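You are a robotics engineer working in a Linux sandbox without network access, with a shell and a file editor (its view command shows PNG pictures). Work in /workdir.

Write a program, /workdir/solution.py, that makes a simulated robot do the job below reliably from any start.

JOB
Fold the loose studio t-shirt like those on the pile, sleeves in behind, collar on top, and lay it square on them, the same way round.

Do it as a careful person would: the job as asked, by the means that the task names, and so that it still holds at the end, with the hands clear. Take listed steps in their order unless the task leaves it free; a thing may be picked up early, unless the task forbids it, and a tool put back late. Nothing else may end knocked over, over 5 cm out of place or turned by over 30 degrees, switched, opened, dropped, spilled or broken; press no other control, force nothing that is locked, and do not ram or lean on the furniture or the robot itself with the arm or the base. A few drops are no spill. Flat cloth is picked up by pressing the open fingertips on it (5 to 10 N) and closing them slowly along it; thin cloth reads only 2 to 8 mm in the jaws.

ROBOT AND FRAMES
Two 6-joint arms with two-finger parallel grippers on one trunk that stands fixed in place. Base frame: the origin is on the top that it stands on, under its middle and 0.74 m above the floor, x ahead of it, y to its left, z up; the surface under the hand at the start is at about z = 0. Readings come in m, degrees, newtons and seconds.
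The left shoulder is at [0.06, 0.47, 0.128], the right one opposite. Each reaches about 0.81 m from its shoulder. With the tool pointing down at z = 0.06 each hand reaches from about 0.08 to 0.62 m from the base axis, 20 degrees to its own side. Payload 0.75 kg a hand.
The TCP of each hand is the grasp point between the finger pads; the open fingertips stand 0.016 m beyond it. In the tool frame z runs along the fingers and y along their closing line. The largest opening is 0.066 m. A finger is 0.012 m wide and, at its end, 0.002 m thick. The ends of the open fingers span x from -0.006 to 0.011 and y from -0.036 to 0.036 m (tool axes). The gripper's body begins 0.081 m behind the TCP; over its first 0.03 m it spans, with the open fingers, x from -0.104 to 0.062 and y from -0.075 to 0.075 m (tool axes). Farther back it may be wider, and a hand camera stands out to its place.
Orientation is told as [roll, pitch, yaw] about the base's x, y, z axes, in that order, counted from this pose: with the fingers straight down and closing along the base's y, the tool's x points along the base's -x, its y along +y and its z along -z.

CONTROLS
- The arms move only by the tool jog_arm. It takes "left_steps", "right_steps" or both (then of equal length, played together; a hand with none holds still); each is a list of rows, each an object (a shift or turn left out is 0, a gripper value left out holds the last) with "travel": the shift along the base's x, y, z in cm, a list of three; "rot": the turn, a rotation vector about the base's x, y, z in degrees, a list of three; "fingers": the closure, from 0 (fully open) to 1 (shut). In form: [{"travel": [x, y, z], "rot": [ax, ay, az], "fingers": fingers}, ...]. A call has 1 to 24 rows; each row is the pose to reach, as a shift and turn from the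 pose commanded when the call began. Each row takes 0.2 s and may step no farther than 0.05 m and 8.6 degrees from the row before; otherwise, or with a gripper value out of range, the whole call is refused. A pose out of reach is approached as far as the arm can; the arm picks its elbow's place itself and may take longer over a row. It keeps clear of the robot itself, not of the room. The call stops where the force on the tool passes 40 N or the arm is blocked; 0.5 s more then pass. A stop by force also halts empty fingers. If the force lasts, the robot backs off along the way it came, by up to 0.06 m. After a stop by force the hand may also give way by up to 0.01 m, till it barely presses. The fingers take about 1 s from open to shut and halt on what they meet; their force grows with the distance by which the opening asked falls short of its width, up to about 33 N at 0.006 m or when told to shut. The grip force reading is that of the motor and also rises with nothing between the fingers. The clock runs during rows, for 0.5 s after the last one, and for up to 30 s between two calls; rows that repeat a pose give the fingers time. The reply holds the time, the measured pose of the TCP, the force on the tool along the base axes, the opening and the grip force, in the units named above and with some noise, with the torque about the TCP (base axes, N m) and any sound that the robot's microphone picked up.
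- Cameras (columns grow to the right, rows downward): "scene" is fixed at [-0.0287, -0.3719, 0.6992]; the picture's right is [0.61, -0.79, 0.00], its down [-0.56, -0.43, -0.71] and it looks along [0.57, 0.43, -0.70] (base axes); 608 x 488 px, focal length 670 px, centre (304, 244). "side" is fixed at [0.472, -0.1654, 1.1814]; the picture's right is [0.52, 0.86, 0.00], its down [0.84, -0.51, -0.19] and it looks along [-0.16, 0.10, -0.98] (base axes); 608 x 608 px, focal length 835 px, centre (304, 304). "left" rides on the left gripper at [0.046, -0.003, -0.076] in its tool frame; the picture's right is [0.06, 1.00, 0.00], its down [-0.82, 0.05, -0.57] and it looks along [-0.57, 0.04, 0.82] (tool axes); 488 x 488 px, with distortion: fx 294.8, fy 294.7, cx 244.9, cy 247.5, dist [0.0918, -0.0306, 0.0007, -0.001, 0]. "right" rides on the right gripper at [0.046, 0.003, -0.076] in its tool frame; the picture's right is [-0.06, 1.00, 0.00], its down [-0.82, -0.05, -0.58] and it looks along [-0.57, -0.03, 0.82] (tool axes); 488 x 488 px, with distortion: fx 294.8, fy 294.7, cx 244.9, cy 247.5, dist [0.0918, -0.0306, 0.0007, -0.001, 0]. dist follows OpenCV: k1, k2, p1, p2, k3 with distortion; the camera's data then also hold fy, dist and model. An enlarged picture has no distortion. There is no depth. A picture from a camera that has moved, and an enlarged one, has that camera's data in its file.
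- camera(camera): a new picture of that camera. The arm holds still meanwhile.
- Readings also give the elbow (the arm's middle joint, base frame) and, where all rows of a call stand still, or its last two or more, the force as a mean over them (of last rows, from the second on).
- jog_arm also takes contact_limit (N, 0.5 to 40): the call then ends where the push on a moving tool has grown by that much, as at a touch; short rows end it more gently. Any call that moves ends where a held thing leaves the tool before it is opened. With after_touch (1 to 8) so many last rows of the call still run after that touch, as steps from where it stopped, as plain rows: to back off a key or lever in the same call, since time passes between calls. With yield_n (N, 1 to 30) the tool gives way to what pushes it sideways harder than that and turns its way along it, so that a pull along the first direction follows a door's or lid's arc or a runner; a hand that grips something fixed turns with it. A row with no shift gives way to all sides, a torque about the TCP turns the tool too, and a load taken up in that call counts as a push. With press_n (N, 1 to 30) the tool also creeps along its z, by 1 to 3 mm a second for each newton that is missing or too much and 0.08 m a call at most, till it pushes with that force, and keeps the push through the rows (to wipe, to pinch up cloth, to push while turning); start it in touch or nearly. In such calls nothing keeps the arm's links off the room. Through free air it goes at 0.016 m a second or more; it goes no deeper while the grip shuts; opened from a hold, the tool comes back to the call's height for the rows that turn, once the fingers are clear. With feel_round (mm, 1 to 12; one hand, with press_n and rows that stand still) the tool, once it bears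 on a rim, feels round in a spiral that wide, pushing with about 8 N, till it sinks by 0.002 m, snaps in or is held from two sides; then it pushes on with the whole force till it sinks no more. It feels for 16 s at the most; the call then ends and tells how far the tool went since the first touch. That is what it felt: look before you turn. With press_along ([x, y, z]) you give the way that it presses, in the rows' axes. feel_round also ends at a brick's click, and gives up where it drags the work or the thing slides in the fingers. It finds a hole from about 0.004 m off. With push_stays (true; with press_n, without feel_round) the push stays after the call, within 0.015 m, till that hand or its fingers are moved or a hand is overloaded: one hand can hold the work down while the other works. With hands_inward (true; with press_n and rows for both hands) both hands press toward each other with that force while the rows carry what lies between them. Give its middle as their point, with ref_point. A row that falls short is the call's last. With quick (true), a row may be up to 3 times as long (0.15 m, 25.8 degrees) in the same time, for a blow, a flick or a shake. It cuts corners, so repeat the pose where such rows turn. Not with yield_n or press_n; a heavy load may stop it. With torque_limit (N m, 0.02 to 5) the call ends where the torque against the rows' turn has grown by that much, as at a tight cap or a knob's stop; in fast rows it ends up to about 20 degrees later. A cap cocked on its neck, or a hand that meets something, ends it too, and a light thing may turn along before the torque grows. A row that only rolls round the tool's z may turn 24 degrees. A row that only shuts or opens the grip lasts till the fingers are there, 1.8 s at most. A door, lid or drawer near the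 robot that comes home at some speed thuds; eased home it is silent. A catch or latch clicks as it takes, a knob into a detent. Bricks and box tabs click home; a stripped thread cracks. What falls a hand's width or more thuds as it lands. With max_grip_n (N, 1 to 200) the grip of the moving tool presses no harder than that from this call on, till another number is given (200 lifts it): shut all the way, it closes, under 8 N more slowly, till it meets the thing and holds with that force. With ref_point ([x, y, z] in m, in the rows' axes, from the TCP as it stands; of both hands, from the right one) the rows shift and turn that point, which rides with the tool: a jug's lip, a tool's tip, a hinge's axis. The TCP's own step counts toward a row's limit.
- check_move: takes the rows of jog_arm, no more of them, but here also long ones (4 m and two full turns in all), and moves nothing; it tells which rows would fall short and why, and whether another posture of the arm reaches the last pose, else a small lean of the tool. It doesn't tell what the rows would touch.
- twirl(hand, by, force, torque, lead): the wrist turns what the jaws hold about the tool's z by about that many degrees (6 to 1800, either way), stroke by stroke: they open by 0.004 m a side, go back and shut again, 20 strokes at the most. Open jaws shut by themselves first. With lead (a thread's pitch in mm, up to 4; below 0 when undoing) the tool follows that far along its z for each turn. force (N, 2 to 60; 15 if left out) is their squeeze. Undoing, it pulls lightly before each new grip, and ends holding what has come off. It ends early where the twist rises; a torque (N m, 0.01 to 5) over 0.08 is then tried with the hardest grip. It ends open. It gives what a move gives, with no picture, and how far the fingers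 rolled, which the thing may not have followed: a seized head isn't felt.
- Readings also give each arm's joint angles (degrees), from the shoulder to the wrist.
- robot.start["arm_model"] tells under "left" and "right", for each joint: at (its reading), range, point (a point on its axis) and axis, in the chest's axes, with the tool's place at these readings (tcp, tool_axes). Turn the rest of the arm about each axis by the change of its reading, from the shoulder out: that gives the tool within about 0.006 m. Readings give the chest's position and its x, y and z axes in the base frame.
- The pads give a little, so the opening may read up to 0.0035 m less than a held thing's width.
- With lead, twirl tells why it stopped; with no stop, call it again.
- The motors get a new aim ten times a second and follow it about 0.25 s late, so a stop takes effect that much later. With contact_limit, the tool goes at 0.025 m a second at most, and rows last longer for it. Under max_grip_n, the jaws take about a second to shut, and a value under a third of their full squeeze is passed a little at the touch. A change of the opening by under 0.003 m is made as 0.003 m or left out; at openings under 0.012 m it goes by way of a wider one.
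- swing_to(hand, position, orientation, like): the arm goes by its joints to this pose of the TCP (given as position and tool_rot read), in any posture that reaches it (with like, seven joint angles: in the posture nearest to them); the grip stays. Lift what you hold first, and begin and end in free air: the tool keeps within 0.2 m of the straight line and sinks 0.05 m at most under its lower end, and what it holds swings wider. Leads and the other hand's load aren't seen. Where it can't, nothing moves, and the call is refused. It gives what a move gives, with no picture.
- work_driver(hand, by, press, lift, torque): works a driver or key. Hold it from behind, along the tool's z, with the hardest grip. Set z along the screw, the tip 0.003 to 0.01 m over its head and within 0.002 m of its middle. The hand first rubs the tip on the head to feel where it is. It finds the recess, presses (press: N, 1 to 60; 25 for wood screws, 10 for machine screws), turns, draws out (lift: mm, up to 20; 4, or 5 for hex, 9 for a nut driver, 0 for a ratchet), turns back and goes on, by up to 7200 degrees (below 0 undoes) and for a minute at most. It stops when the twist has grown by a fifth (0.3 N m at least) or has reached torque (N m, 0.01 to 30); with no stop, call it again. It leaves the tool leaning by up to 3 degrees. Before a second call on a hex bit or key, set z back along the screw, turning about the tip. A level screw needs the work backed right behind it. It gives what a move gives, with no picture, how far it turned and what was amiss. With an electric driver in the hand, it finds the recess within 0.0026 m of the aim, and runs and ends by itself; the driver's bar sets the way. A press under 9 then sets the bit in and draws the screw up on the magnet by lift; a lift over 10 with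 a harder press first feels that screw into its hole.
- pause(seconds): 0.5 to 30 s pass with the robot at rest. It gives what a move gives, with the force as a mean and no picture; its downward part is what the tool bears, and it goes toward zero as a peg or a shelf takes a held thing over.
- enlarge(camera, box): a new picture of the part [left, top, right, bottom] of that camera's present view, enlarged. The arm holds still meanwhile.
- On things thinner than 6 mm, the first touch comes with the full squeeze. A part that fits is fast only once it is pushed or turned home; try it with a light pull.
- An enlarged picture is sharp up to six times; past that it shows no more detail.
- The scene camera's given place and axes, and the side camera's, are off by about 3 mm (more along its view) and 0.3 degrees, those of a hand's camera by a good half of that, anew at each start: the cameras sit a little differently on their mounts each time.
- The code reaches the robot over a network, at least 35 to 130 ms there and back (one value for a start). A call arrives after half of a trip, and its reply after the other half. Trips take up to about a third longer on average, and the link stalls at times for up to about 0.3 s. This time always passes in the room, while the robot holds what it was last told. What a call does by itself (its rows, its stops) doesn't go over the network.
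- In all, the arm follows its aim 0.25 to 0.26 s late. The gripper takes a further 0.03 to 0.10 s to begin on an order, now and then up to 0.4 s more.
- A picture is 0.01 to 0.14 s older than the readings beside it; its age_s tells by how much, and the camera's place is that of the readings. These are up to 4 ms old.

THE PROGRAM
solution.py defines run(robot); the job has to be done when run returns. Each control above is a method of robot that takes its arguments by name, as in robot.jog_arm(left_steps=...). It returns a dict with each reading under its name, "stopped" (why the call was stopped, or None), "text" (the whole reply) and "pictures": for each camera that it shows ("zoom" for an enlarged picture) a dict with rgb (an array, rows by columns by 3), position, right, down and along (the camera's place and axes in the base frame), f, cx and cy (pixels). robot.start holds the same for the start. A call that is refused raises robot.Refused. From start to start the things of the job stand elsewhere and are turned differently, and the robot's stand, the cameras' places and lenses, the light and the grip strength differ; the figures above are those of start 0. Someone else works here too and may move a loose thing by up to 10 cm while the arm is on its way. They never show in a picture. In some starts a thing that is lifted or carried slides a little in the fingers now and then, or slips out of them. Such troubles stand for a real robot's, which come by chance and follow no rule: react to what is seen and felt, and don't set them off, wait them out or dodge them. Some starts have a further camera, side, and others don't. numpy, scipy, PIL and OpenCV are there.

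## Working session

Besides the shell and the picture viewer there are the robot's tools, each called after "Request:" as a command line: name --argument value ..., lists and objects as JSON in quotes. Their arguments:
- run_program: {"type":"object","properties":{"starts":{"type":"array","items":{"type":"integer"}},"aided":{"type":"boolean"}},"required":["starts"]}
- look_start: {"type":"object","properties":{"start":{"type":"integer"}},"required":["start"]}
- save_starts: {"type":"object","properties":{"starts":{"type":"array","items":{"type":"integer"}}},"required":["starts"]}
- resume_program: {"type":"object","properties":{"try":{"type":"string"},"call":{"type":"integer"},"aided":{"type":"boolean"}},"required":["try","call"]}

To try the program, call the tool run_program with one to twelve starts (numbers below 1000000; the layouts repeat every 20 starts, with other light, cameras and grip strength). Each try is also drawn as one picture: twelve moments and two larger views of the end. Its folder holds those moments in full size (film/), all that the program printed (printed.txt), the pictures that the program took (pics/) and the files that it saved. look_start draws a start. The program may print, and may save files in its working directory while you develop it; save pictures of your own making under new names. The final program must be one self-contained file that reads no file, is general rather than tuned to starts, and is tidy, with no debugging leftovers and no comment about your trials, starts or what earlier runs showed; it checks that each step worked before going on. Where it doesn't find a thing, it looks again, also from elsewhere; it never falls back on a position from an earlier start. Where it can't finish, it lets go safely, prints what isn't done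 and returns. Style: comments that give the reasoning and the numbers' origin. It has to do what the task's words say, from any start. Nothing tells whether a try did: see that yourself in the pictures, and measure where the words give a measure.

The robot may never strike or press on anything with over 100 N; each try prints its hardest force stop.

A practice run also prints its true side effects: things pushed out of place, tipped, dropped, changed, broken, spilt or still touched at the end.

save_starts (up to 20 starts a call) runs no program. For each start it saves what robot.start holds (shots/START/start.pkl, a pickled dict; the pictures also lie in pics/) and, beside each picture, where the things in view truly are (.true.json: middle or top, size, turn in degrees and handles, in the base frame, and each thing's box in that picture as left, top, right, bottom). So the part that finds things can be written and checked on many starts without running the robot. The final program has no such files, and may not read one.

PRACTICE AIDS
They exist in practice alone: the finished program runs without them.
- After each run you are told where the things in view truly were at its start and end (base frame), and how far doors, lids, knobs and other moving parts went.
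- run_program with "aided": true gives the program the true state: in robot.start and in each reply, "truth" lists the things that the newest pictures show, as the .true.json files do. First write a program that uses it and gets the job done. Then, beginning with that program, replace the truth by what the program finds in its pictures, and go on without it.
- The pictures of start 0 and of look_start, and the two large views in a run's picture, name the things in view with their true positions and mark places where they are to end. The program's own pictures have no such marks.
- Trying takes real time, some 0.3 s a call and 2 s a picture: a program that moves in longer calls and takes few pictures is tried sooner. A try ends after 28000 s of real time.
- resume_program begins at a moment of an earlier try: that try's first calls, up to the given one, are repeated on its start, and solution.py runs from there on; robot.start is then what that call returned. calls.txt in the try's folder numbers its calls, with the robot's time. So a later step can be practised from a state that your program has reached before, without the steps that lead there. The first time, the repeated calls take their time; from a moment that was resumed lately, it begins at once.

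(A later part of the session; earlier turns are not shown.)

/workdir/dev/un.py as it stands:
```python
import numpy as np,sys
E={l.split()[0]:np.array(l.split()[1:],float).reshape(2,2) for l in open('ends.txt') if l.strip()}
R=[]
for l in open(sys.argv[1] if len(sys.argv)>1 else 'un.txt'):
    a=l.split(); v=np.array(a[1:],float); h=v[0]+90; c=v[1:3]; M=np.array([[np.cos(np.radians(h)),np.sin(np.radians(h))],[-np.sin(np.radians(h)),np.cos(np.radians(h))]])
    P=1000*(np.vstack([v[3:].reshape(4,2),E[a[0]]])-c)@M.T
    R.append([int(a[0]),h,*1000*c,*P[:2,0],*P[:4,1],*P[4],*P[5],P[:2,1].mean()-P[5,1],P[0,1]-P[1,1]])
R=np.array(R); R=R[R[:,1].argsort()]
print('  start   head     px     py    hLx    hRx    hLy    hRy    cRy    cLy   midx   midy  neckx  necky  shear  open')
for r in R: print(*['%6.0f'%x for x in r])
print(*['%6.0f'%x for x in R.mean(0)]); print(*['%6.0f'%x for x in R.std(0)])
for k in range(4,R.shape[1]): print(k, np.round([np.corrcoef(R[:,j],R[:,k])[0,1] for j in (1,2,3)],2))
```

View /workdir/view/m.png

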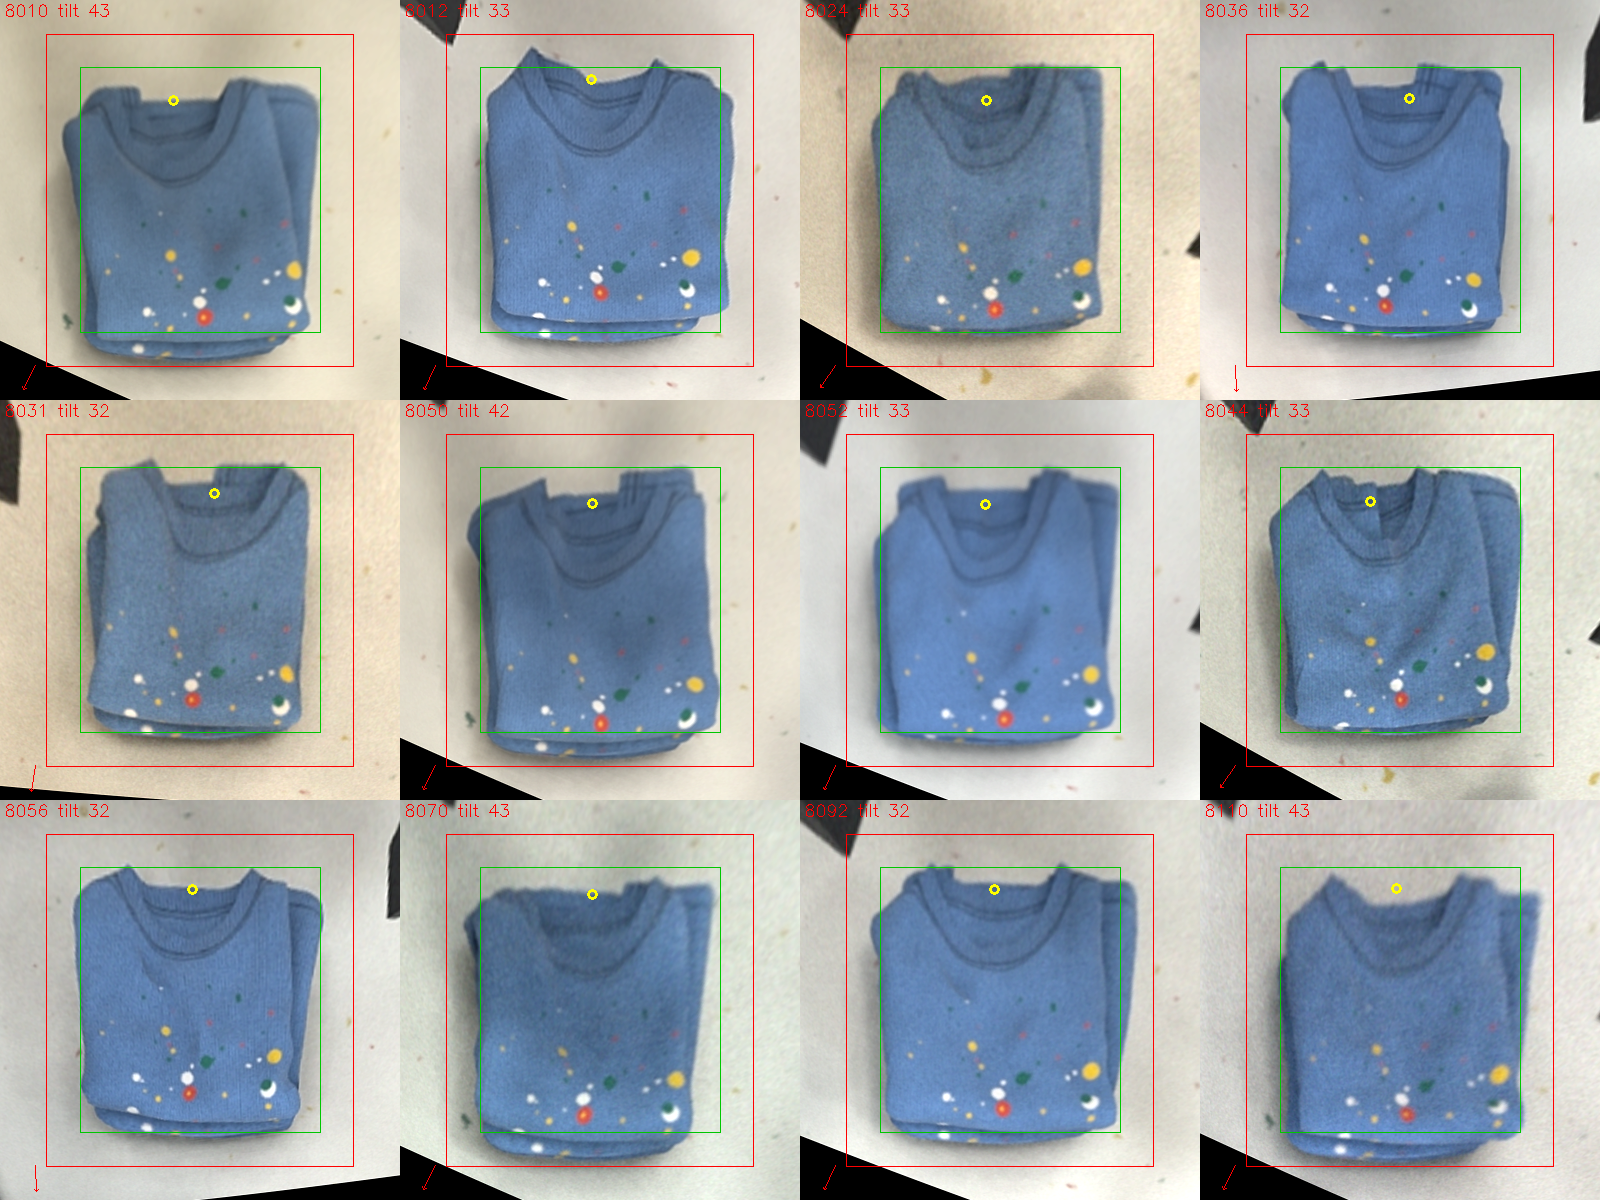

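```bash
cd /workdir/dev; cp cand_082.py final_082.py; cat p2.py
```

```text
# ---------------------------------------------------------------- pictures


class Shape:
    """Outline of a garment, symmetric about its length.

    half: its left half as (along, across) in mm about its middle, the collar ahead;
    levels: heights (m) at which its edge runs; give: share by which its size may differ.
    """

    def __init__(self, half, levels, give):
        corners = np.vstack([half, (np.array(half) * [1, -1])[::-1]])
        self.size, self.levels, self.give = np.ptp(corners, axis=0) / 1000, levels, give
        mask = np.zeros((1000, 1000), np.uint8)
        cv2.fillPoly(mask, [np.round((corners[:, ::-1] + 500) * 16).astype(np.int32)], 1, shift=4)
        depth = ndimage.distance_transform_edt
        self.field = np.where(mask, 1 - depth(mask), depth(1 - mask)) / 1000


# Measured in pictures from above. The strip is the flat shirt with its sides folded away.
COLLAR = [(187.5, 63.5), (199.5, 50), (191.5, 39.5), (185.5, 14.5), (185.5, 0)]
FLAT = Shape([(-199.5, 0), (-199.5, 150), (30.5, 151), (32.5, 155), (18.5, 187), (99.5, 238), (113.5, 221.5),
              (154.5, 144.5)] + COLLAR, [0.002], 0.003)
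STRIP = Shape([(-199.5, 0), (-199.5, 83), (178, 83)] + COLLAR, [0.003, 0.012], 0.1)
FOLDED = [(-93, 0), (-91, 60), (-83, 80), (-70, 83), (64, 87), (76, 78), (93, 50), (91, 0)]
PACKET = Shape(FOLDED, [0.007, 0.02], 0.15)
PILE = Shape(FOLDED, [0.018, 0.028], 0.01)
PILE_TOP = 0.041   # two shirts of 0.02 m
STACK = Shape(FOLDED, PILE.levels + [PILE_TOP + z for z in PACKET.levels], 0.01)


class Piece:
    """A shape laid on the top: its middle, the heading of its collar, and its size."""

    def __init__(self, shape, values):
        self.shape, self.values = shape, np.array(values, float)
        x, y, self.heading, self.length, self.width = values
        self.centre = np.array([x, y, 0.0])
        self.along, self.across = axes(self.heading)

    def at(self, along, across, z=0.0):
        return self.centre + along * self.along + across * self.across + z * UP

    def local(self, points):
        return (points - self.centre) @ np.array([self.along, self.across]).T

    def distance(self, points):
        """Of points from the outline; above 0 outside."""
        cells = self.local(points) * self.shape.size / [self.length, self.width] * 1000 + 500
        return ndimage.map_coordinates(self.shape.field, cells.T, order=1, mode='nearest')

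    def passing(self, place, rays):
        """How far outside the piece rays from place pass."""
        return np.min([self.distance(meet(place, rays, z)) for z in self.shape.levels], 0)


def meet(place, rays, z):
    """Where rays from place meet the level z."""
    return place + rays * ((z - place[2]) / np.minimum(rays[:, 2:], -0.01))


class View:
    """One picture: what is cloth in it, and rays (camera axes) to the cloth's edge and to its printed dots."""

    def __init__(self, camera, picture, angles):
        self.camera, self.angles = camera, angles
        self.place = np.array(picture['position'], float)
        self.axes = np.array([picture[k] for k in ('right', 'down', 'along')], float).T
        self.lens = np.array([[picture['f'], 0, picture['cx'] - 0.5],
                              [0, picture.get('fy', picture['f']), picture['cy'] - 0.5], [0, 0, 1]])
        self.dist = np.array(picture.get('dist', np.zeros(5)), float)
        smooth = cv2.GaussianBlur(picture['rgb'].astype(np.float32), (0, 0), 1.0)
        # White balance on the brightest third of the picture that is not cloth: the top and the walls.
        light = np.where(smooth[..., 2] > 1.35 * smooth[..., 0], 0, smooth.sum(2))
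        colour = smooth / np.median(smooth[light >= np.percentile(light[light > 0], 60)], axis=0)
        red, blue = colour[..., 0], colour[..., 2]
        # Relative to that white the cloth has red 0.4 and blue 0.85; the robot stays under 0.4 in all.
        cloth = (blue - red > 0.16) & (blue > 1.35 * red)
        dark = (colour.max(2) < 0.42) & (blue - red < 0.1)
        hidden = ndimage.binary_dilation(dark, np.ones((9, 9)), border_value=1)
        patches = cv2.findContours(cloth.astype(np.uint8), cv2.RETR_EXTERNAL, cv2.CHAIN_APPROX_NONE)[0]
        patches = [c for c in patches if cv2.contourArea(c) > 150]
        filled = cv2.drawContours(np.zeros(cloth.shape, np.uint8), patches, -1, 1, -1)
        self.evidence = np.where(hidden, 0, 2.0 * filled - 1)      # 1 cloth, -1 bare, 0 not seen
        edge = np.vstack([np.zeros((0, 2), int)] + [c[::6, 0] for c in patches])
        self.edge = self.rays(edge[~hidden[edge[:, 1], edge[:, 0]]])
        self.dots = self.rays(np.argwhere((filled > 0) & ~hidden & (red > blue) & (red > 0.5))[:, ::-1])

    def rays(self, pixels):
        flat = cv2.undistortPoints(pixels[:, None].astype(float), self.lens, self.dist)[:, 0] if len(pixels) else pixels
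        return np.c_[flat, np.ones(len(flat))]

    def sample(self, points):
        """The evidence at points given in the camera's axes."""
        ahead = points[:, 2] > 0.7 * np.hypot(points[:, 0], points[:, 1])    # the lens model holds no wider
        values = np.zeros(len(points))
        if ahead.any():
            pixels = cv2.projectPoints(points[ahead], np.zeros(3), np.zeros(3), self.lens, self.dist)[0][:, 0]
            values[ahead] = ndimage.map_coordinates(self.evidence, pixels.T[::-1], order=0)
        return values


def grid(x_range, y_range, cell):
    x, y = np.meshgrid(np.arange(*x_range, cell), np.arange(*y_range, cell), indexing='ij')
    return np.stack([x, y, 0 * x], -1)


class Eyes:
    """Finds garments in pictures, and from the flat shirt's outline how far off the cameras are."""

    # Spread of a camera's errors: turn (degrees) and shift (m) on its mount, then the joints' bias.
    FIXED = np.array([0.3] * 3 + [0.003] * 3)
    CARRIED = np.array([0.2] * 3 + [0.002] * 3 + [1.2, 1.2, 2.0, 3.5, 2.5, 3.5])
    PLAY = 0.4     # degrees by which a hand's camera differs from one posture to the next

    def __init__(self, robot, hands):
        self.robot, self.hands = robot, hands
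        self.spread = {c: self.CARRIED if c in HANDS else self.FIXED for c in robot.start['pictures']}
        self.error = {c: 0 * s for c, s in self.spread.items()}
        self.fixed = [c for c in self.spread if c not in HANDS]
        self.rest = {h: hands.angles(h) for h in HANDS}

    def view(self, camera, reply):
        return View(camera, reply['pictures'][camera], self.hands.angles(camera) if camera in HANDS else None)

    def look(self, *cameras):
        return [self.view(c, self.robot.camera(camera=c)) for c in cameras]

    def stand(self, view, error=None):
        """True place and axes of a view's camera."""
        error = self.error[view.camera] if error is None else error
        place, frame = view.place + view.axes @ error[3:6], view.axes @ turn(error[:3])
        if view.camera in HANDS:
            spin, shift = self.hands.arm[view.camera].misread(view.angles, error[6:])
            place, frame = spin @ place + shift, spin @ frame
        return place, frame

    def misses(self, view, pieces, error=None):
        """For each of the pieces, how far outside it the edge seen in a view runs."""
        place, frame = self.stand(view, error)
        return np.array([p.passing(place, view.edge @ frame.T) for p in pieces])

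    def search(self, shape, views, headings, others=()):
        """The place that suits shape best anywhere on the top, or None if none shows a quarter of it."""
        cell, reach = 0.006, shape.size.max() * 0.6 + 0.03
        top = grid((-0.3, 1.0), (-0.8, 0.8), cell)
        points = top.reshape(-1, 3)
        seen = np.zeros(len(points))
        for view in views:
            place, frame = self.stand(view)
            seen += view.sample((points + shape.levels[-1] * UP - place) @ frame)
        for other in others:
            seen[other.distance(points) < 0.01] = 0
        seen = np.sign(seen).reshape(top.shape[:2]).astype(np.float32)
        patch = grid((-reach, reach), (-reach, reach), cell)
        best, found = 0.25, None
        for heading in headings:
            # Cloth counts for it inside the outline, and against it in a rim of 0.025 m around.
            d = Piece(shape, [0, 0, heading, *shape.size]).distance(patch.reshape(-1, 3)).reshape(patch.shape[:2])
            weights = ((d < 0) * 1.0 - ((d >= 0) & (d < 0.025))).astype(np.float32)
            scores = cv2.matchTemplate(seen, weights, cv2.TM_CCORR) / np.abs(weights).sum()
            if scores.max() > best:
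                corner = top[np.unravel_index(scores.argmax(), scores.shape)]
                best, found = scores.max(), Piece(shape, [*(corner[:2] + reach), heading, *shape.size])
        return found

    def fit(self, views, pieces, others=(), cameras=(), doubt=(0.05, 0.05, 20)):
        """pieces, moved so that they give the edges seen; the cameras named are set right too.

        Edges nearer to one of the others are left out. doubt is how far off the pieces' x, y and heading may be.
        """
        own = [self.misses(v, [*pieces, *others]).argmin(0) < len(pieces) for v in views]
        spread = [np.r_[doubt, p.shape.give * p.shape.size] for p in pieces]
        spread += [self.spread[c] for c in cameras]
        spread += [np.full(2, self.PLAY if v.camera in HANDS else 0) for v in views]
        cuts = np.cumsum([len(s) for s in spread])

        def unpack(x):
            parts = iter(np.split(x * np.concatenate(spread), cuts))
            moved = [Piece(p.shape, p.values + next(parts)) for p in pieces]
            errors = {**self.error, **{c: next(parts) for c in cameras}}
            return moved, errors, [np.r_[errors[v.camera][:2] + next(parts), errors[v.camera][2:]] for v in views]

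        def residuals(x, scale):
            moved, errors, per_view = unpack(x)
            d = np.concatenate([self.misses(v, moved, e).min(0)[mine] for v, e, mine in zip(views, per_view, own)])
            # The joints' biases largely cancel at the TCP, which is off by some 0.005 m only.
            tips = [self.hands.arm[h].chain(q + errors[h][6:])[0] - self.hands.arm[h].chain(q)[0]
                    for h, q in self.rest.items() if h in cameras]
            # An edge is good to about 0.003 m; what lies much farther off than scale is something else.
            return np.r_[d / np.sqrt(1 + (d / scale) ** 2) / 0.003, np.ravel(tips) / 0.005, x]
        x = np.concatenate([np.zeros(5 * len(pieces))] + [self.error[c] / self.spread[c] for c in cameras]
                           + [np.zeros(2 * len(views))])
        for scale in (0.03, 0.008):
            # The unknowns are shifted from zero so that the solver's relative steps have a useful size.
            x = optimize.least_squares(lambda y: residuals(y - 100, scale), x + 100, diff_step=1e-4,
                                       ftol=1e-4, max_nfev=30).x - 100
        pieces, self.error, _ = unpack(x)
        self.hands.bias = {h: self.error[h][6:] for h in HANDS}
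        return pieces

    def printed(self, views, piece):
        """Middle of the printed dots on piece, from its own middle (base axes), or None if none show."""
        points = []
        for view in views:
            place, frame = self.stand(view)
            points.append(meet(place, view.dots @ frame.T, piece.shape.levels[-1]))
        points = np.vstack(points)
        points = points[piece.distance(points) < 0]
        return points.mean(0) - piece.centre if len(points) > 10 else None

    def outline(self, views, piece, others=(), rim=0.06):
        """The edge seen within rim of piece, as (along, across) from its middle."""
        points = []
        for view in views:
            place, frame = self.stand(view)
            d = self.misses(view, [piece, *others])
            rays = view.edge[(d.argmin(0) == 0) & (d[0] < rim)] @ frame.T
            # A ray grazes the piece at the level where it comes nearest to it.
            spots = np.array([meet(place, rays, z) for z in piece.shape.levels])
            points.append(spots[np.argmin([piece.distance(s) for s in spots], 0), np.arange(len(rays))])
        return piece.local(np.vstack(points))

    def aim(self, view, piece):
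        """First guess at a wrist's bias: the one that lays the view's outline best on piece."""
        def cost(error):
            return np.minimum(np.abs(self.misses(view, [piece], error)), 0.04).sum()
        steps = range(-8, 9, 2)
        self.error[view.camera] = min((np.r_[np.zeros(9), a, b, c] for a in steps for b in steps for c in (-5, 0, 5)),
                                      key=cost)

    def agreement(self, views, piece, others=(), unseen=0):
        """Share of the outline seen around piece that runs within 0.012 m of it; unseen if too little shows."""
        d = np.hstack([self.misses(v, [piece, *others]) for v in views])
        own = d[0][(d.argmin(0) == 0) & (d[0] < 0.1)]
        return np.mean(np.abs(own) < 0.012) if len(own) > 15 else unseen

    def find(self, shape, views, headings, others=()):
        piece = self.search(shape, views, headings, others)
        return piece and self.fit(views, [piece], others)[0]
```

Request:
run_program --starts '[412340,523461,634582,745603,856725,967846,178967,289088,390109,401233,512355,623479]'

```text
start 412340: the program ran to its end; ended at 155 s after 106 calls; force stops 0; side effects: none; picture: runs/083_start412340/film.png
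truly, at the start (base frame, m): blue studio t-shirt middle [0.431, -0.164, 0.002], its own corners (two of the hem, then the upper outer ends) [[0.192, -0.079, 0.002], [0.279, -0.367, 0.002], [0.595, -0.355, 0.003], [0.462, 0.086, 0.003]], the middle of its top edge [0.604, -0.112, 0.002], 100% lying open; folded blue t-shirt middle [0.231, 0.238, 0.03], turned -111.0 degrees; folded blue t-shirt middle [0.231, 0.229, 0.01], turned -114.0 degrees
truly, at the end (base frame, m): blue studio t-shirt middle [0.222, 0.238, 0.055], its own corners (two of the hem, then the upper outer ends) [[0.322, 0.228, 0.045], [0.316, 0.184, 0.054], [0.253, 0.29, 0.054], [0.233, 0.175, 0.058]], the middle of its top edge [0.297, 0.187, 0.056], 24% lying open; folded blue t-shirt middle [0.231, 0.238, 0.03], turned -111.0 degrees; folded blue t-shirt middle [0.231, 0.229, 0.01], turned -114.0 degrees

start 523461: the program ran to its end; ended at 125 s after 82 calls; force stops 0; side effects: none; picture: runs/083_start523461/film.png
truly, at the start (base frame, m): blue studio t-shirt middle [0.427, -0.1, 0.002], its own corners (two of the hem, then the upper outer ends) [[0.212, 0.036, 0.002], [0.233, -0.264, 0.003], [0.544, -0.322, 0.003], [0.512, 0.137, 0.003]], the middle of its top edge [0.607, -0.087, 0.002], 100% lying open; folded blue t-shirt middle [0.249, 0.219, 0.03], turned -107.0 degrees; folded blue t-shirt middle [0.249, 0.21, 0.01], turned -110.0 degrees
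truly, at the end (base frame, m): blue studio t-shirt middle [0.239, 0.223, 0.053], its own corners (two of the hem, then the upper outer ends) [[0.341, 0.226, 0.045], [0.328, 0.154, 0.051], [0.266, 0.275, 0.061], [0.258, 0.169, 0.055]], the middle of its top edge [0.322, 0.194, 0.051], 27% lying open; folded blue t-shirt middle [0.249, 0.219, 0.03], turned -107.0 degrees; folded blue t-shirt middle [0.249, 0.21, 0.01], turned -110.0 degrees

start 634582: the program ran to its end; ended at 130 s after 84 calls; force stops 0; side effects: none; picture: runs/083_start634582/film.png
truly, at the start (base frame, m): blue studio t-shirt middle [0.302, -0.11, 0.002], its own corners (two of the hem, then the upper outer ends) [[0.106, 0.053, 0.002], [0.088, -0.248, 0.002], [0.388, -0.346, 0.003], [0.417, 0.113, 0.003]], the middle of its top edge [0.482, -0.121, 0.002], 100% lying open; folded blue t-shirt middle [0.308, 0.332, 0.03], turned -111.0 degrees; folded blue t-shirt middle [0.307, 0.323, 0.01], turned -113.0 degrees
truly, at the end (base frame, m): blue studio t-shirt middle [0.3, 0.334, 0.054], its own corners (two of the hem, then the upper outer ends) [[0.407, 0.316, 0.058], [0.383, 0.261, 0.053], [0.331, 0.358, 0.059], [0.326, 0.305, 0.054]], the middle of its top edge [0.388, 0.308, 0.057], 27% lying open; folded blue t-shirt middle [0.308, 0.332, 0.03], turned -111.0 degrees; folded blue t-shirt middle [0.307, 0.323, 0.01], turned -113.0 degrees

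start 745603: the program ran to its end; ended at 130 s after 82 calls; force stops 0; side effects: none; picture: runs/083_start745603/film.png
truly, at the start (base frame, m): blue studio t-shirt middle [0.431, -0.099, 0.002], its own corners (two of the hem, then the upper outer ends) [[0.215, 0.037, 0.002], [0.237, -0.264, 0.002], [0.548, -0.321, 0.003], [0.515, 0.138, 0.003]], the middle of its top edge [0.61, -0.085, 0.002], 100% lying open; folded blue t-shirt middle [0.255, 0.233, 0.03], turned -102.0 degrees; folded blue t-shirt middle [0.257, 0.225, 0.01], turned -104.0 degrees
truly, at the end (base frame, m): blue studio t-shirt middle [0.246, 0.244, 0.053], its own corners (two of the hem, then the upper outer ends) [[0.358, 0.267, 0.05], [0.355, 0.192, 0.05], [0.254, 0.307, 0.058], [0.268, 0.188, 0.058]], the middle of its top edge [0.329, 0.223, 0.05], 26% lying open; folded blue t-shirt middle [0.255, 0.233, 0.03], turned -102.0 degrees; folded blue t-shirt middle [0.257, 0.225, 0.01], turned -104.0 degrees

start 856725: the program ran to its end; ended at 120 s after 84 calls; force stops 0; side effects: none; picture: runs/083_start856725/film.png
truly, at the start (base frame, m): blue studio t-shirt middle [0.42, -0.084, 0.002], its own corners (two of the hem, then the upper outer ends) [[0.2, 0.045, 0.002], [0.232, -0.255, 0.002], [0.544, -0.302, 0.003], [0.496, 0.156, 0.003]], the middle of its top edge [0.599, -0.065, 0.002], 100% lying open; folded blue t-shirt middle [0.248, 0.261, 0.03], turned -86.0 degrees; folded blue t-shirt middle [0.255, 0.255, 0.01], turned -89.0 degrees
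truly, at the end (base frame, m): blue studio t-shirt middle [0.23, 0.263, 0.052], its own corners (two of the hem, then the upper outer ends) [[0.331, 0.331, 0.054], [0.347, 0.233, 0.049], [0.237, 0.324, 0.061], [0.267, 0.221, 0.054]], the middle of its top edge [0.313, 0.239, 0.051], 27% lying open; folded blue t-shirt middle [0.248, 0.261, 0.03], turned -86.0 degrees; folded blue t-shirt middle [0.255, 0.255, 0.01], turned -89.0 degrees

start 967846: the program ran to its end; ended at 137 s after 84 calls; force stops 0; side effects: none; picture: runs/083_start967846/film.png
truly, at the start (base frame, m): blue studio t-shirt middle [0.32, -0.099, 0.002], its own corners (two of the hem, then the upper outer ends) [[0.107, 0.04, 0.002], [0.124, -0.261, 0.003], [0.434, -0.323, 0.003], [0.407, 0.137, 0.003]], the middle of its top edge [0.5, -0.088, 0.002], 100% lying open; folded blue t-shirt middle [0.148, 0.265, 0.03], turned -81.0 degrees; folded blue t-shirt middle [0.155, 0.263, 0.01], turned -84.0 degrees
truly, at the end (base frame, m): blue studio t-shirt middle [0.148, 0.275, 0.051], its own corners (two of the hem, then the upper outer ends) [[0.242, 0.304, 0.057], [0.258, 0.249, 0.051], [0.154, 0.323, 0.056], [0.188, 0.236, 0.054]], the middle of its top edge [0.236, 0.285, 0.053], 27% lying open; folded blue t-shirt middle [0.148, 0.265, 0.03], turned -81.0 degrees; folded blue t-shirt middle [0.155, 0.263, 0.01], turned -84.0 degrees

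start 178967: the program ran to its end; ended at 156 s after 106 calls; force stops 0; side effects: none; picture: runs/083_start178967/film.png
truly, at the start (base frame, m): blue studio t-shirt middle [0.412, -0.194, 0.002], its own corners (two of the hem, then the upper outer ends) [[0.19, -0.07, 0.002], [0.227, -0.369, 0.002], [0.54, -0.41, 0.003], [0.483, 0.046, 0.003]], the middle of its top edge [0.591, -0.172, 0.002], 100% lying open; folded blue t-shirt middle [0.419, 0.239, 0.03], turned -92.0 degrees; folded blue t-shirt middle [0.425, 0.232, 0.01], turned -95.0 degrees; measuring jug middle [0.588, -0.82, 0.243], turned -90.0 degrees
truly, at the end (base frame, m): blue studio t-shirt middle [0.407, 0.239, 0.052], its own corners (two of the hem, then the upper outer ends) [[0.511, 0.281, 0.051], [0.516, 0.189, 0.049], [0.428, 0.283, 0.055], [0.428, 0.185, 0.055]], the middle of its top edge [0.494, 0.24, 0.048], 27% lying open; folded blue t-shirt middle [0.419, 0.239, 0.03], turned -92.0 degrees; folded blue t-shirt middle [0.425, 0.232, 0.01], turned -95.0 degrees

start 289088: the program ran to its end; ended at 126 s after 84 calls; force stops 0; side effects: none; picture: runs/083_start289088/film.png
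truly, at the start (base frame, m): blue studio t-shirt middle [0.369, -0.095, 0.002], its own corners (two of the hem, then the upper outer ends) [[0.148, 0.03, 0.002], [0.183, -0.269, 0.002], [0.496, -0.312, 0.003], [0.442, 0.145, 0.003]], the middle of its top edge [0.548, -0.074, 0.002], 100% lying open; folded blue t-shirt middle [0.274, 0.321, 0.03], turned -95.0 degrees; folded blue t-shirt middle [0.279, 0.314, 0.01], turned -97.0 degrees
truly, at the end (base frame, m): blue studio t-shirt middle [0.257, 0.324, 0.054], its own corners (two of the hem, then the upper outer ends) [[0.362, 0.325, 0.06], [0.357, 0.275, 0.052], [0.283, 0.376, 0.06], [0.275, 0.271, 0.055]], the middle of its top edge [0.344, 0.306, 0.055], 26% lying open; folded blue t-shirt middle [0.274, 0.321, 0.03], turned -95.0 degrees; folded blue t-shirt middle [0.279, 0.314, 0.01], turned -97.0 degrees

start 390109: the program ran to its end; ended at 159 s after 106 calls; force stops 0; side effects: none; picture: runs/083_start390109/film.png
truly, at the start (base frame, m): blue studio t-shirt middle [0.426, -0.149, 0.002], its own corners (two of the hem, then the upper outer ends) [[0.196, -0.039, 0.002], [0.252, -0.335, 0.002], [0.568, -0.357, 0.003], [0.482, 0.096, 0.003]], the middle of its top edge [0.603, -0.116, 0.002], 100% lying open; folded blue t-shirt middle [0.37, 0.262, 0.03], turned -85.0 degrees; folded blue t-shirt middle [0.377, 0.257, 0.01], turned -87.0 degrees
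truly, at the end (base frame, m): blue studio t-shirt middle [0.363, 0.253, 0.053], its own corners (two of the hem, then the upper outer ends) [[0.46, 0.32, 0.055], [0.468, 0.238, 0.054], [0.39, 0.284, 0.046], [0.396, 0.203, 0.062]], the middle of its top edge [0.454, 0.255, 0.056], 27% lying open; folded blue t-shirt middle [0.37, 0.262, 0.03], turned -85.0 degrees; folded blue t-shirt middle [0.377, 0.257, 0.01], turned -87.0 degrees

start 401233: the program ran to its end; ended at 157 s after 106 calls; force stops 0; side effects: none; picture: runs/083_start401233/film.png
truly, at the start (base frame, m): blue studio t-shirt middle [0.398, -0.153, 0.002], its own corners (two of the hem, then the upper outer ends) [[0.187, -0.01, 0.002], [0.199, -0.311, 0.002], [0.507, -0.379, 0.003], [0.49, 0.081, 0.003]], the middle of its top edge [0.578, -0.146, 0.002], 100% lying open; folded blue t-shirt middle [0.223, 0.242, 0.03], turned -113.0 degrees; folded blue t-shirt middle [0.222, 0.233, 0.01], turned -116.0 degrees
truly, at the end (base frame, m): blue studio t-shirt middle [0.212, 0.247, 0.052], its own corners (two of the hem, then the upper outer ends) [[0.321, 0.223, 0.055], [0.297, 0.159, 0.05], [0.233, 0.296, 0.059], [0.214, 0.201, 0.054]], the middle of its top edge [0.29, 0.221, 0.047], 29% lying open; folded blue t-shirt middle [0.223, 0.242, 0.03], turned -113.0 degrees; folded blue t-shirt middle [0.222, 0.233, 0.01], turned -116.0 degrees

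start 512355: the program ran to its end; ended at 138 s after 84 calls; force stops 0; side effects: none; picture: runs/083_start512355/film.png
truly, at the start (base frame, m): blue studio t-shirt middle [0.349, -0.095, 0.002], its own corners (two of the hem, then the upper outer ends) [[0.143, 0.054, 0.002], [0.145, -0.247, 0.002], [0.452, -0.324, 0.003], [0.448, 0.136, 0.003]], the middle of its top edge [0.529, -0.093, 0.002], 100% lying open; folded blue t-shirt middle [0.355, 0.353, 0.03], turned -117.0 degrees; folded blue t-shirt middle [0.352, 0.344, 0.01], turned -119.0 degrees
truly, at the end (base frame, m): blue studio t-shirt middle [0.346, 0.352, 0.053], its own corners (two of the hem, then the upper outer ends) [[0.453, 0.329, 0.046], [0.422, 0.27, 0.052], [0.38, 0.396, 0.061], [0.373, 0.313, 0.053]], the middle of its top edge [0.419, 0.303, 0.055], 28% lying open; folded blue t-shirt middle [0.355, 0.353, 0.03], turned -117.0 degrees; folded blue t-shirt middle [0.352, 0.344, 0.01], turned -119.0 degrees

start 623479: the program ran to its end; ended at 157 s after 104 calls; force stops 0; side effects: none; picture: runs/083_start623479/film.png
truly, at the start (base frame, m): blue studio t-shirt middle [0.433, -0.141, 0.002], its own corners (two of the hem, then the upper outer ends) [[0.216, -0.007, 0.002], [0.241, -0.307, 0.002], [0.552, -0.362, 0.003], [0.515, 0.097, 0.003]], the middle of its top edge [0.612, -0.126, 0.002], 100% lying open; folded blue t-shirt middle [0.299, 0.262, 0.03], turned -84.0 degrees; folded blue t-shirt middle [0.306, 0.259, 0.01], turned -87.0 degrees
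truly, at the end (base frame, m): blue studio t-shirt middle [0.287, 0.266, 0.054], its own corners (two of the hem, then the upper outer ends) [[0.391, 0.298, 0.056], [0.402, 0.236, 0.049], [0.289, 0.327, 0.057], [0.324, 0.228, 0.062]], the middle of its top edge [0.372, 0.269, 0.051], 26% lying open; folded blue t-shirt middle [0.299, 0.262, 0.03], turned -84.0 degrees; folded blue t-shirt middle [0.306, 0.259, 0.01], turned -87.0 degrees
```

```bash
cd /workdir/dev; cat >> ends.txt <<'E'
412340 0.222 0.238 0.297 0.187
523461 0.239 0.223 0.322 0.194
634582 0.3 0.334 0.388 0.308
745603 0.246 0.244 0.329 0.223
856725 0.23 0.263 0.313 0.239
967846 0.148 0.275 0.236 0.285
178967 0.407 0.239 0.494 0.24
289088 0.257 0.324 0.344 0.306
390109 0.363 0.253 0.454 0.255
401233 0.212 0.247 0.29 0.221
512355 0.346 0.352 0.419 0.303
623479 0.287 0.266 0.372 0.269
E
cat > un83.txt <<'E'
412340 -111 0.231 0.238 0.322 0.228 0.316 0.184 0.253 0.29 0.233 0.175
523461 -107 0.249 0.219 0.341 0.226 0.328 0.154 0.266 0.275 0.258 0.169
634582 -111 0.308 0.332 0.407 0.316 0.383 0.261 0.331 0.358 0.326 0.305
745603 -102 0.255 0.233 0.358 0.267 0.355 0.192 0.254 0.307 0.268 0.188
856725 -86 0.248 0.261 0.331 0.331 0.347 0.233 0.237 0.324 0.267 0.221
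967846 -81 0.148 0.265 0.242 0.304 0.258 0.249 0.154 0.323 0.188 0.236
178967 -92 0.419 0.239 0.511 0.281 0.516 0.189 0.428 0.283 0.428 0.185
289088 -95 0.274 0.321 0.362 0.325 0.357 0.275 0.283 0.376 0.275 0.271
390109 -85 0.37 0.262 0.46 0.32 0.468 0.238 0.39 0.284 0.396 0.203
401233 -113 0.223 0.242 0.321 0.223 0.297 0.159 0.233 0.296 0.214 0.201
512355 -117 0.355 0.353 0.453 0.329 0.422 0.27 0.38 0.396 0.373 0.313
623479 -84 0.299 0.262 0.391 0.298 0.402 0.236 0.289 0.327 0.324 0.228
E
python3 un.py un83.txt | head -15; cat ../runs/083_*/printed.txt; OMP_NUM_THREADS=1 python3 uv.py 083 412340,523461,634582,745603,856725,967846,178967,289088,390109,401233,512355,623479
```

```text
  start   head     px     py    hLx    hRx    hLy    hRy    cRy    cLy   midx   midy  neckx  necky  shear  open
512355    -27    355    353     98     97     23    -44     50    -27     -8     -5     80    -15      5     67
401233    -23    223    242     98    101     21    -47     54    -41    -12      0     70      7    -20     68
412340    -21    231    238     89     99     23    -20     56    -58     -8     -3     80    -24     26     43
634582    -21    308    332     98     95     21    -39     33    -19     -8     -1     83      6    -16     60
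523461    -17    249    219     86     95     34    -39     59    -45    -11      1     77     -3     -0     73
745603    -12    255    233     94    106     55    -19     72    -41    -11      9     74      6     12     74
289088     -5    274    321     87     87     12    -39     56    -50    -17      2     71     -9     -5     50
178967     -2    419    239     90     99     45    -47     44    -54    -12     -0     75      4     -4     92
856725      4    248    261     88     97     64    -35     64    -41    -18      3     63    -26     41     99
390109      5    370    262     95     96     50    -32     20    -61     -8     -8     83    -14     23     82
623479      6    299    262     95    100     26    -37     66    -36    -12      5     73     -1     -5     63
967846      9    148    265     99    106     24    -33     56    -35      2     10     90      6    -11     57
544649     -9    282    269     93     98     33    -36     52    -42    -10      1     77     -5      4     69
222421     12     71     41      5      5     16      9     14     12      5      5      7     12     18     16
412340 outline back/front/left/right [-94  92  80 -89] true middle, neck [[-8, -3], [80, -24]]
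523461 outline back/front/left/right [-93  92  80 -96] true middle, neck [[-11, 1], [77, -3]]
634582 outline back/front/left/right [-94  96  79 -95] true middle, neck [[-8, -1], [83, 6]]
745603 outline back/front/left/right [-95  91  95 -88] true middle, neck [[-11, 9], [74, 6]]
856725 outline back/front/left/right [-92  88  90 -86] true middle, neck [[-18, 3], [63, -26]]
967846 outline back/front/left/right [-91  98 100 -79] true middle, neck [[2, 10], [90, 6]]
178967 outline back/front/left/right [-99  90  80 -83] true middle, neck [[-12, 0], [75, 4]]
289088 outline back/front/left/right [-91  91  95 -95] true middle, neck [[-17, 2], [71, -9]]
390109 outline back/front/left/right [ -95   94   92 -104] true middle, neck [[-8, -8], [83, -14]]
401233 outline back/front/left/right [-88  96  87 -92] true middle, neck [[-12, 0], [70, 7]]
512355 outline back/front/left/right [-100   97   87 -103] true middle, neck [[-8, -5], [80, -15]]
623479 outline back/front/left/right [-97  90  85 -89] true middle, neck [[-12, 5], [73, -1]]
```

View /workdir/view/m.png

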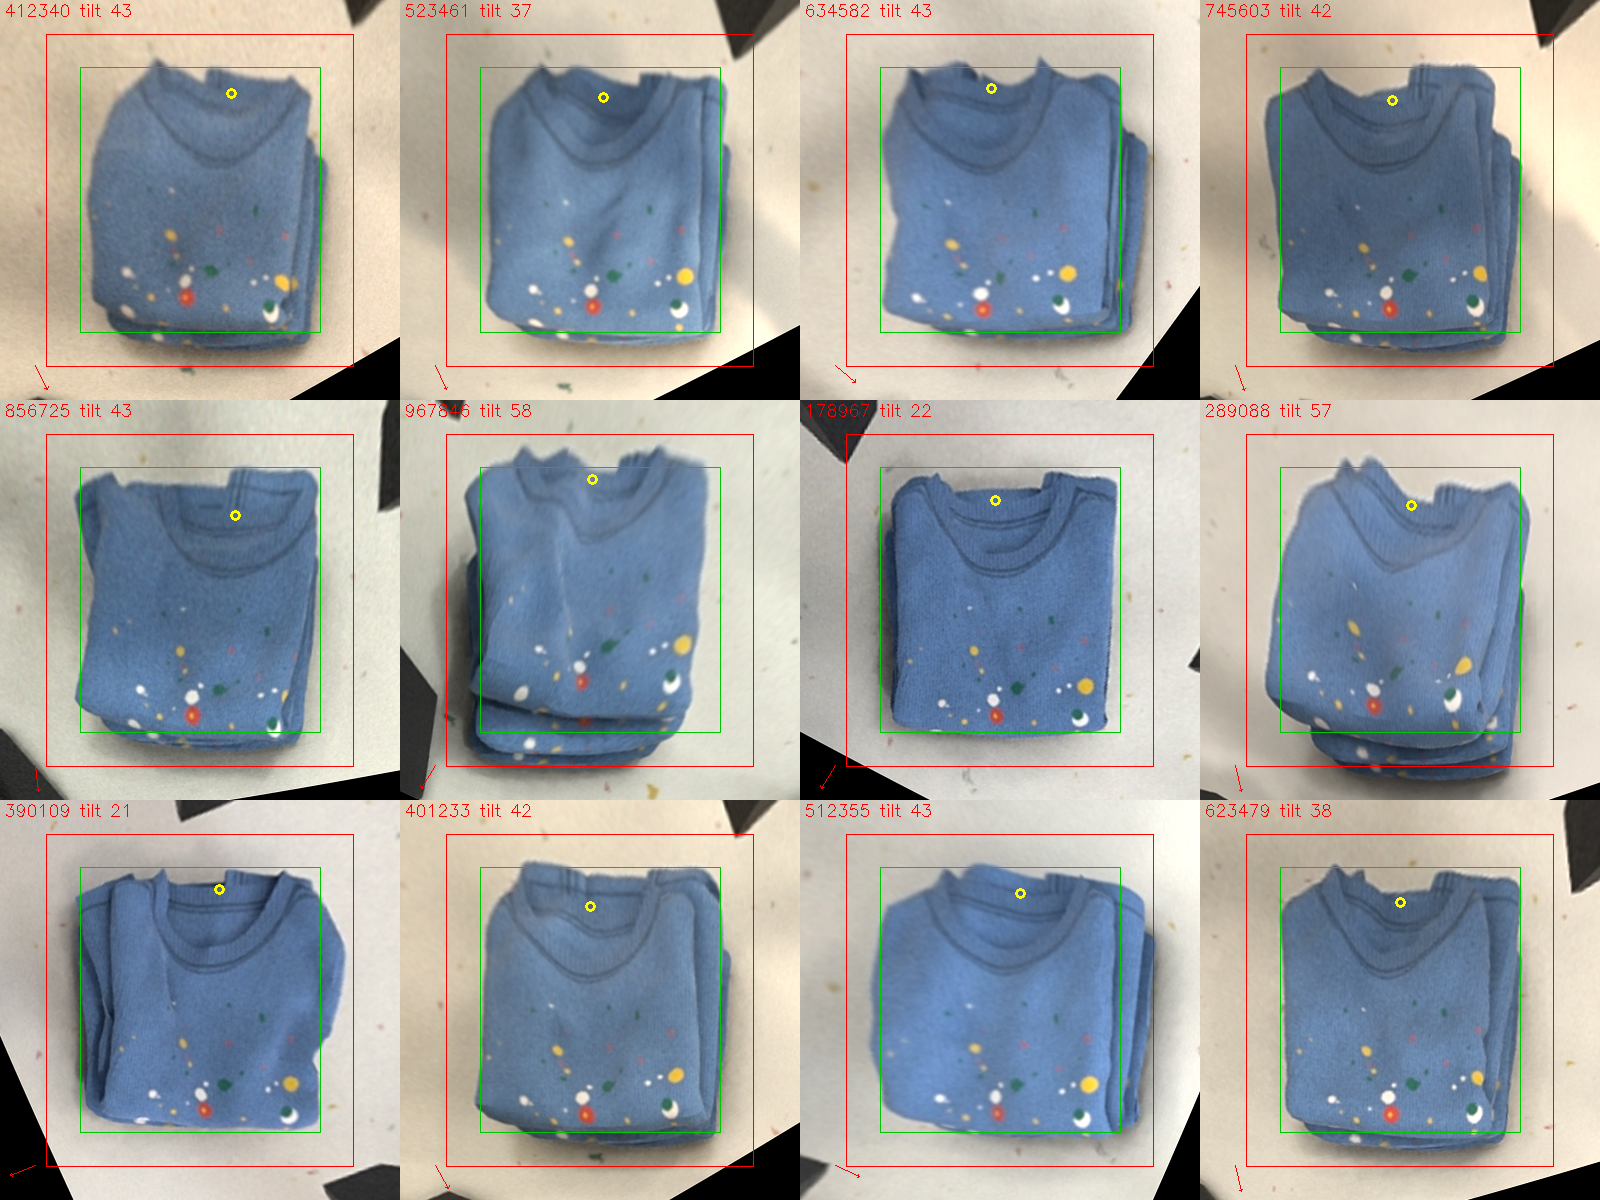

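```bash
cd /workdir/dev; cat seq.py | head -30; OMP_NUM_THREADS=1 python3 seq.py 083 856725,412340,390109,178967
```

```text
# seq.py RUN starts: strip, packet and the looks at the stack, cropped
import sys
from common import *
rows=[]
for s in sys.argv[2].split(','):
    d=f'/workdir/runs/{sys.argv[1]}_start{s}'; fs=sorted(glob.glob(d+'/pics/*.png'),key=lambda f:int(os.path.basename(f).split('_')[0]))
    k=max(i for i,f in enumerate(fs) if 'scene' in f); L=[f for f in fs[k:] if 'left' in f]; R=[f for f in fs if 'right' in f][-2:]
    row=[]
    for f in R+L[:1]+L[-1:]:
        im=cv2.imread(f); b=(im[...,0].astype(int)-im[...,2]>30); n,l,st,c=cv2.connectedComponentsWithStats(b.astype(np.uint8))
        k=1+np.argmin([np.linalg.norm(c[i]-[244,230])-min(st[i,4],8000)*0.02 for i in range(1,n)]); x,y=c[k]
        w=300 if f==R[0] else 240
        im=cv2.resize(cv2.getRectSubPix(im,(w,w),(float(x),float(y))),(400,400),interpolation=cv2.INTER_CUBIC)[::-1,::-1]
        im=np.clip(im*(225/np.percentile(im,90)),0,255).astype(np.uint8).copy(); cv2.putText(im,s+' '+os.path.basename(f),(4,16),0,0.5,(0,0,255),1); row.append(im)
    rows.append(np.hstack(row))
cv2.imwrite('/workdir/view/m.png',np.vstack(rows))
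```

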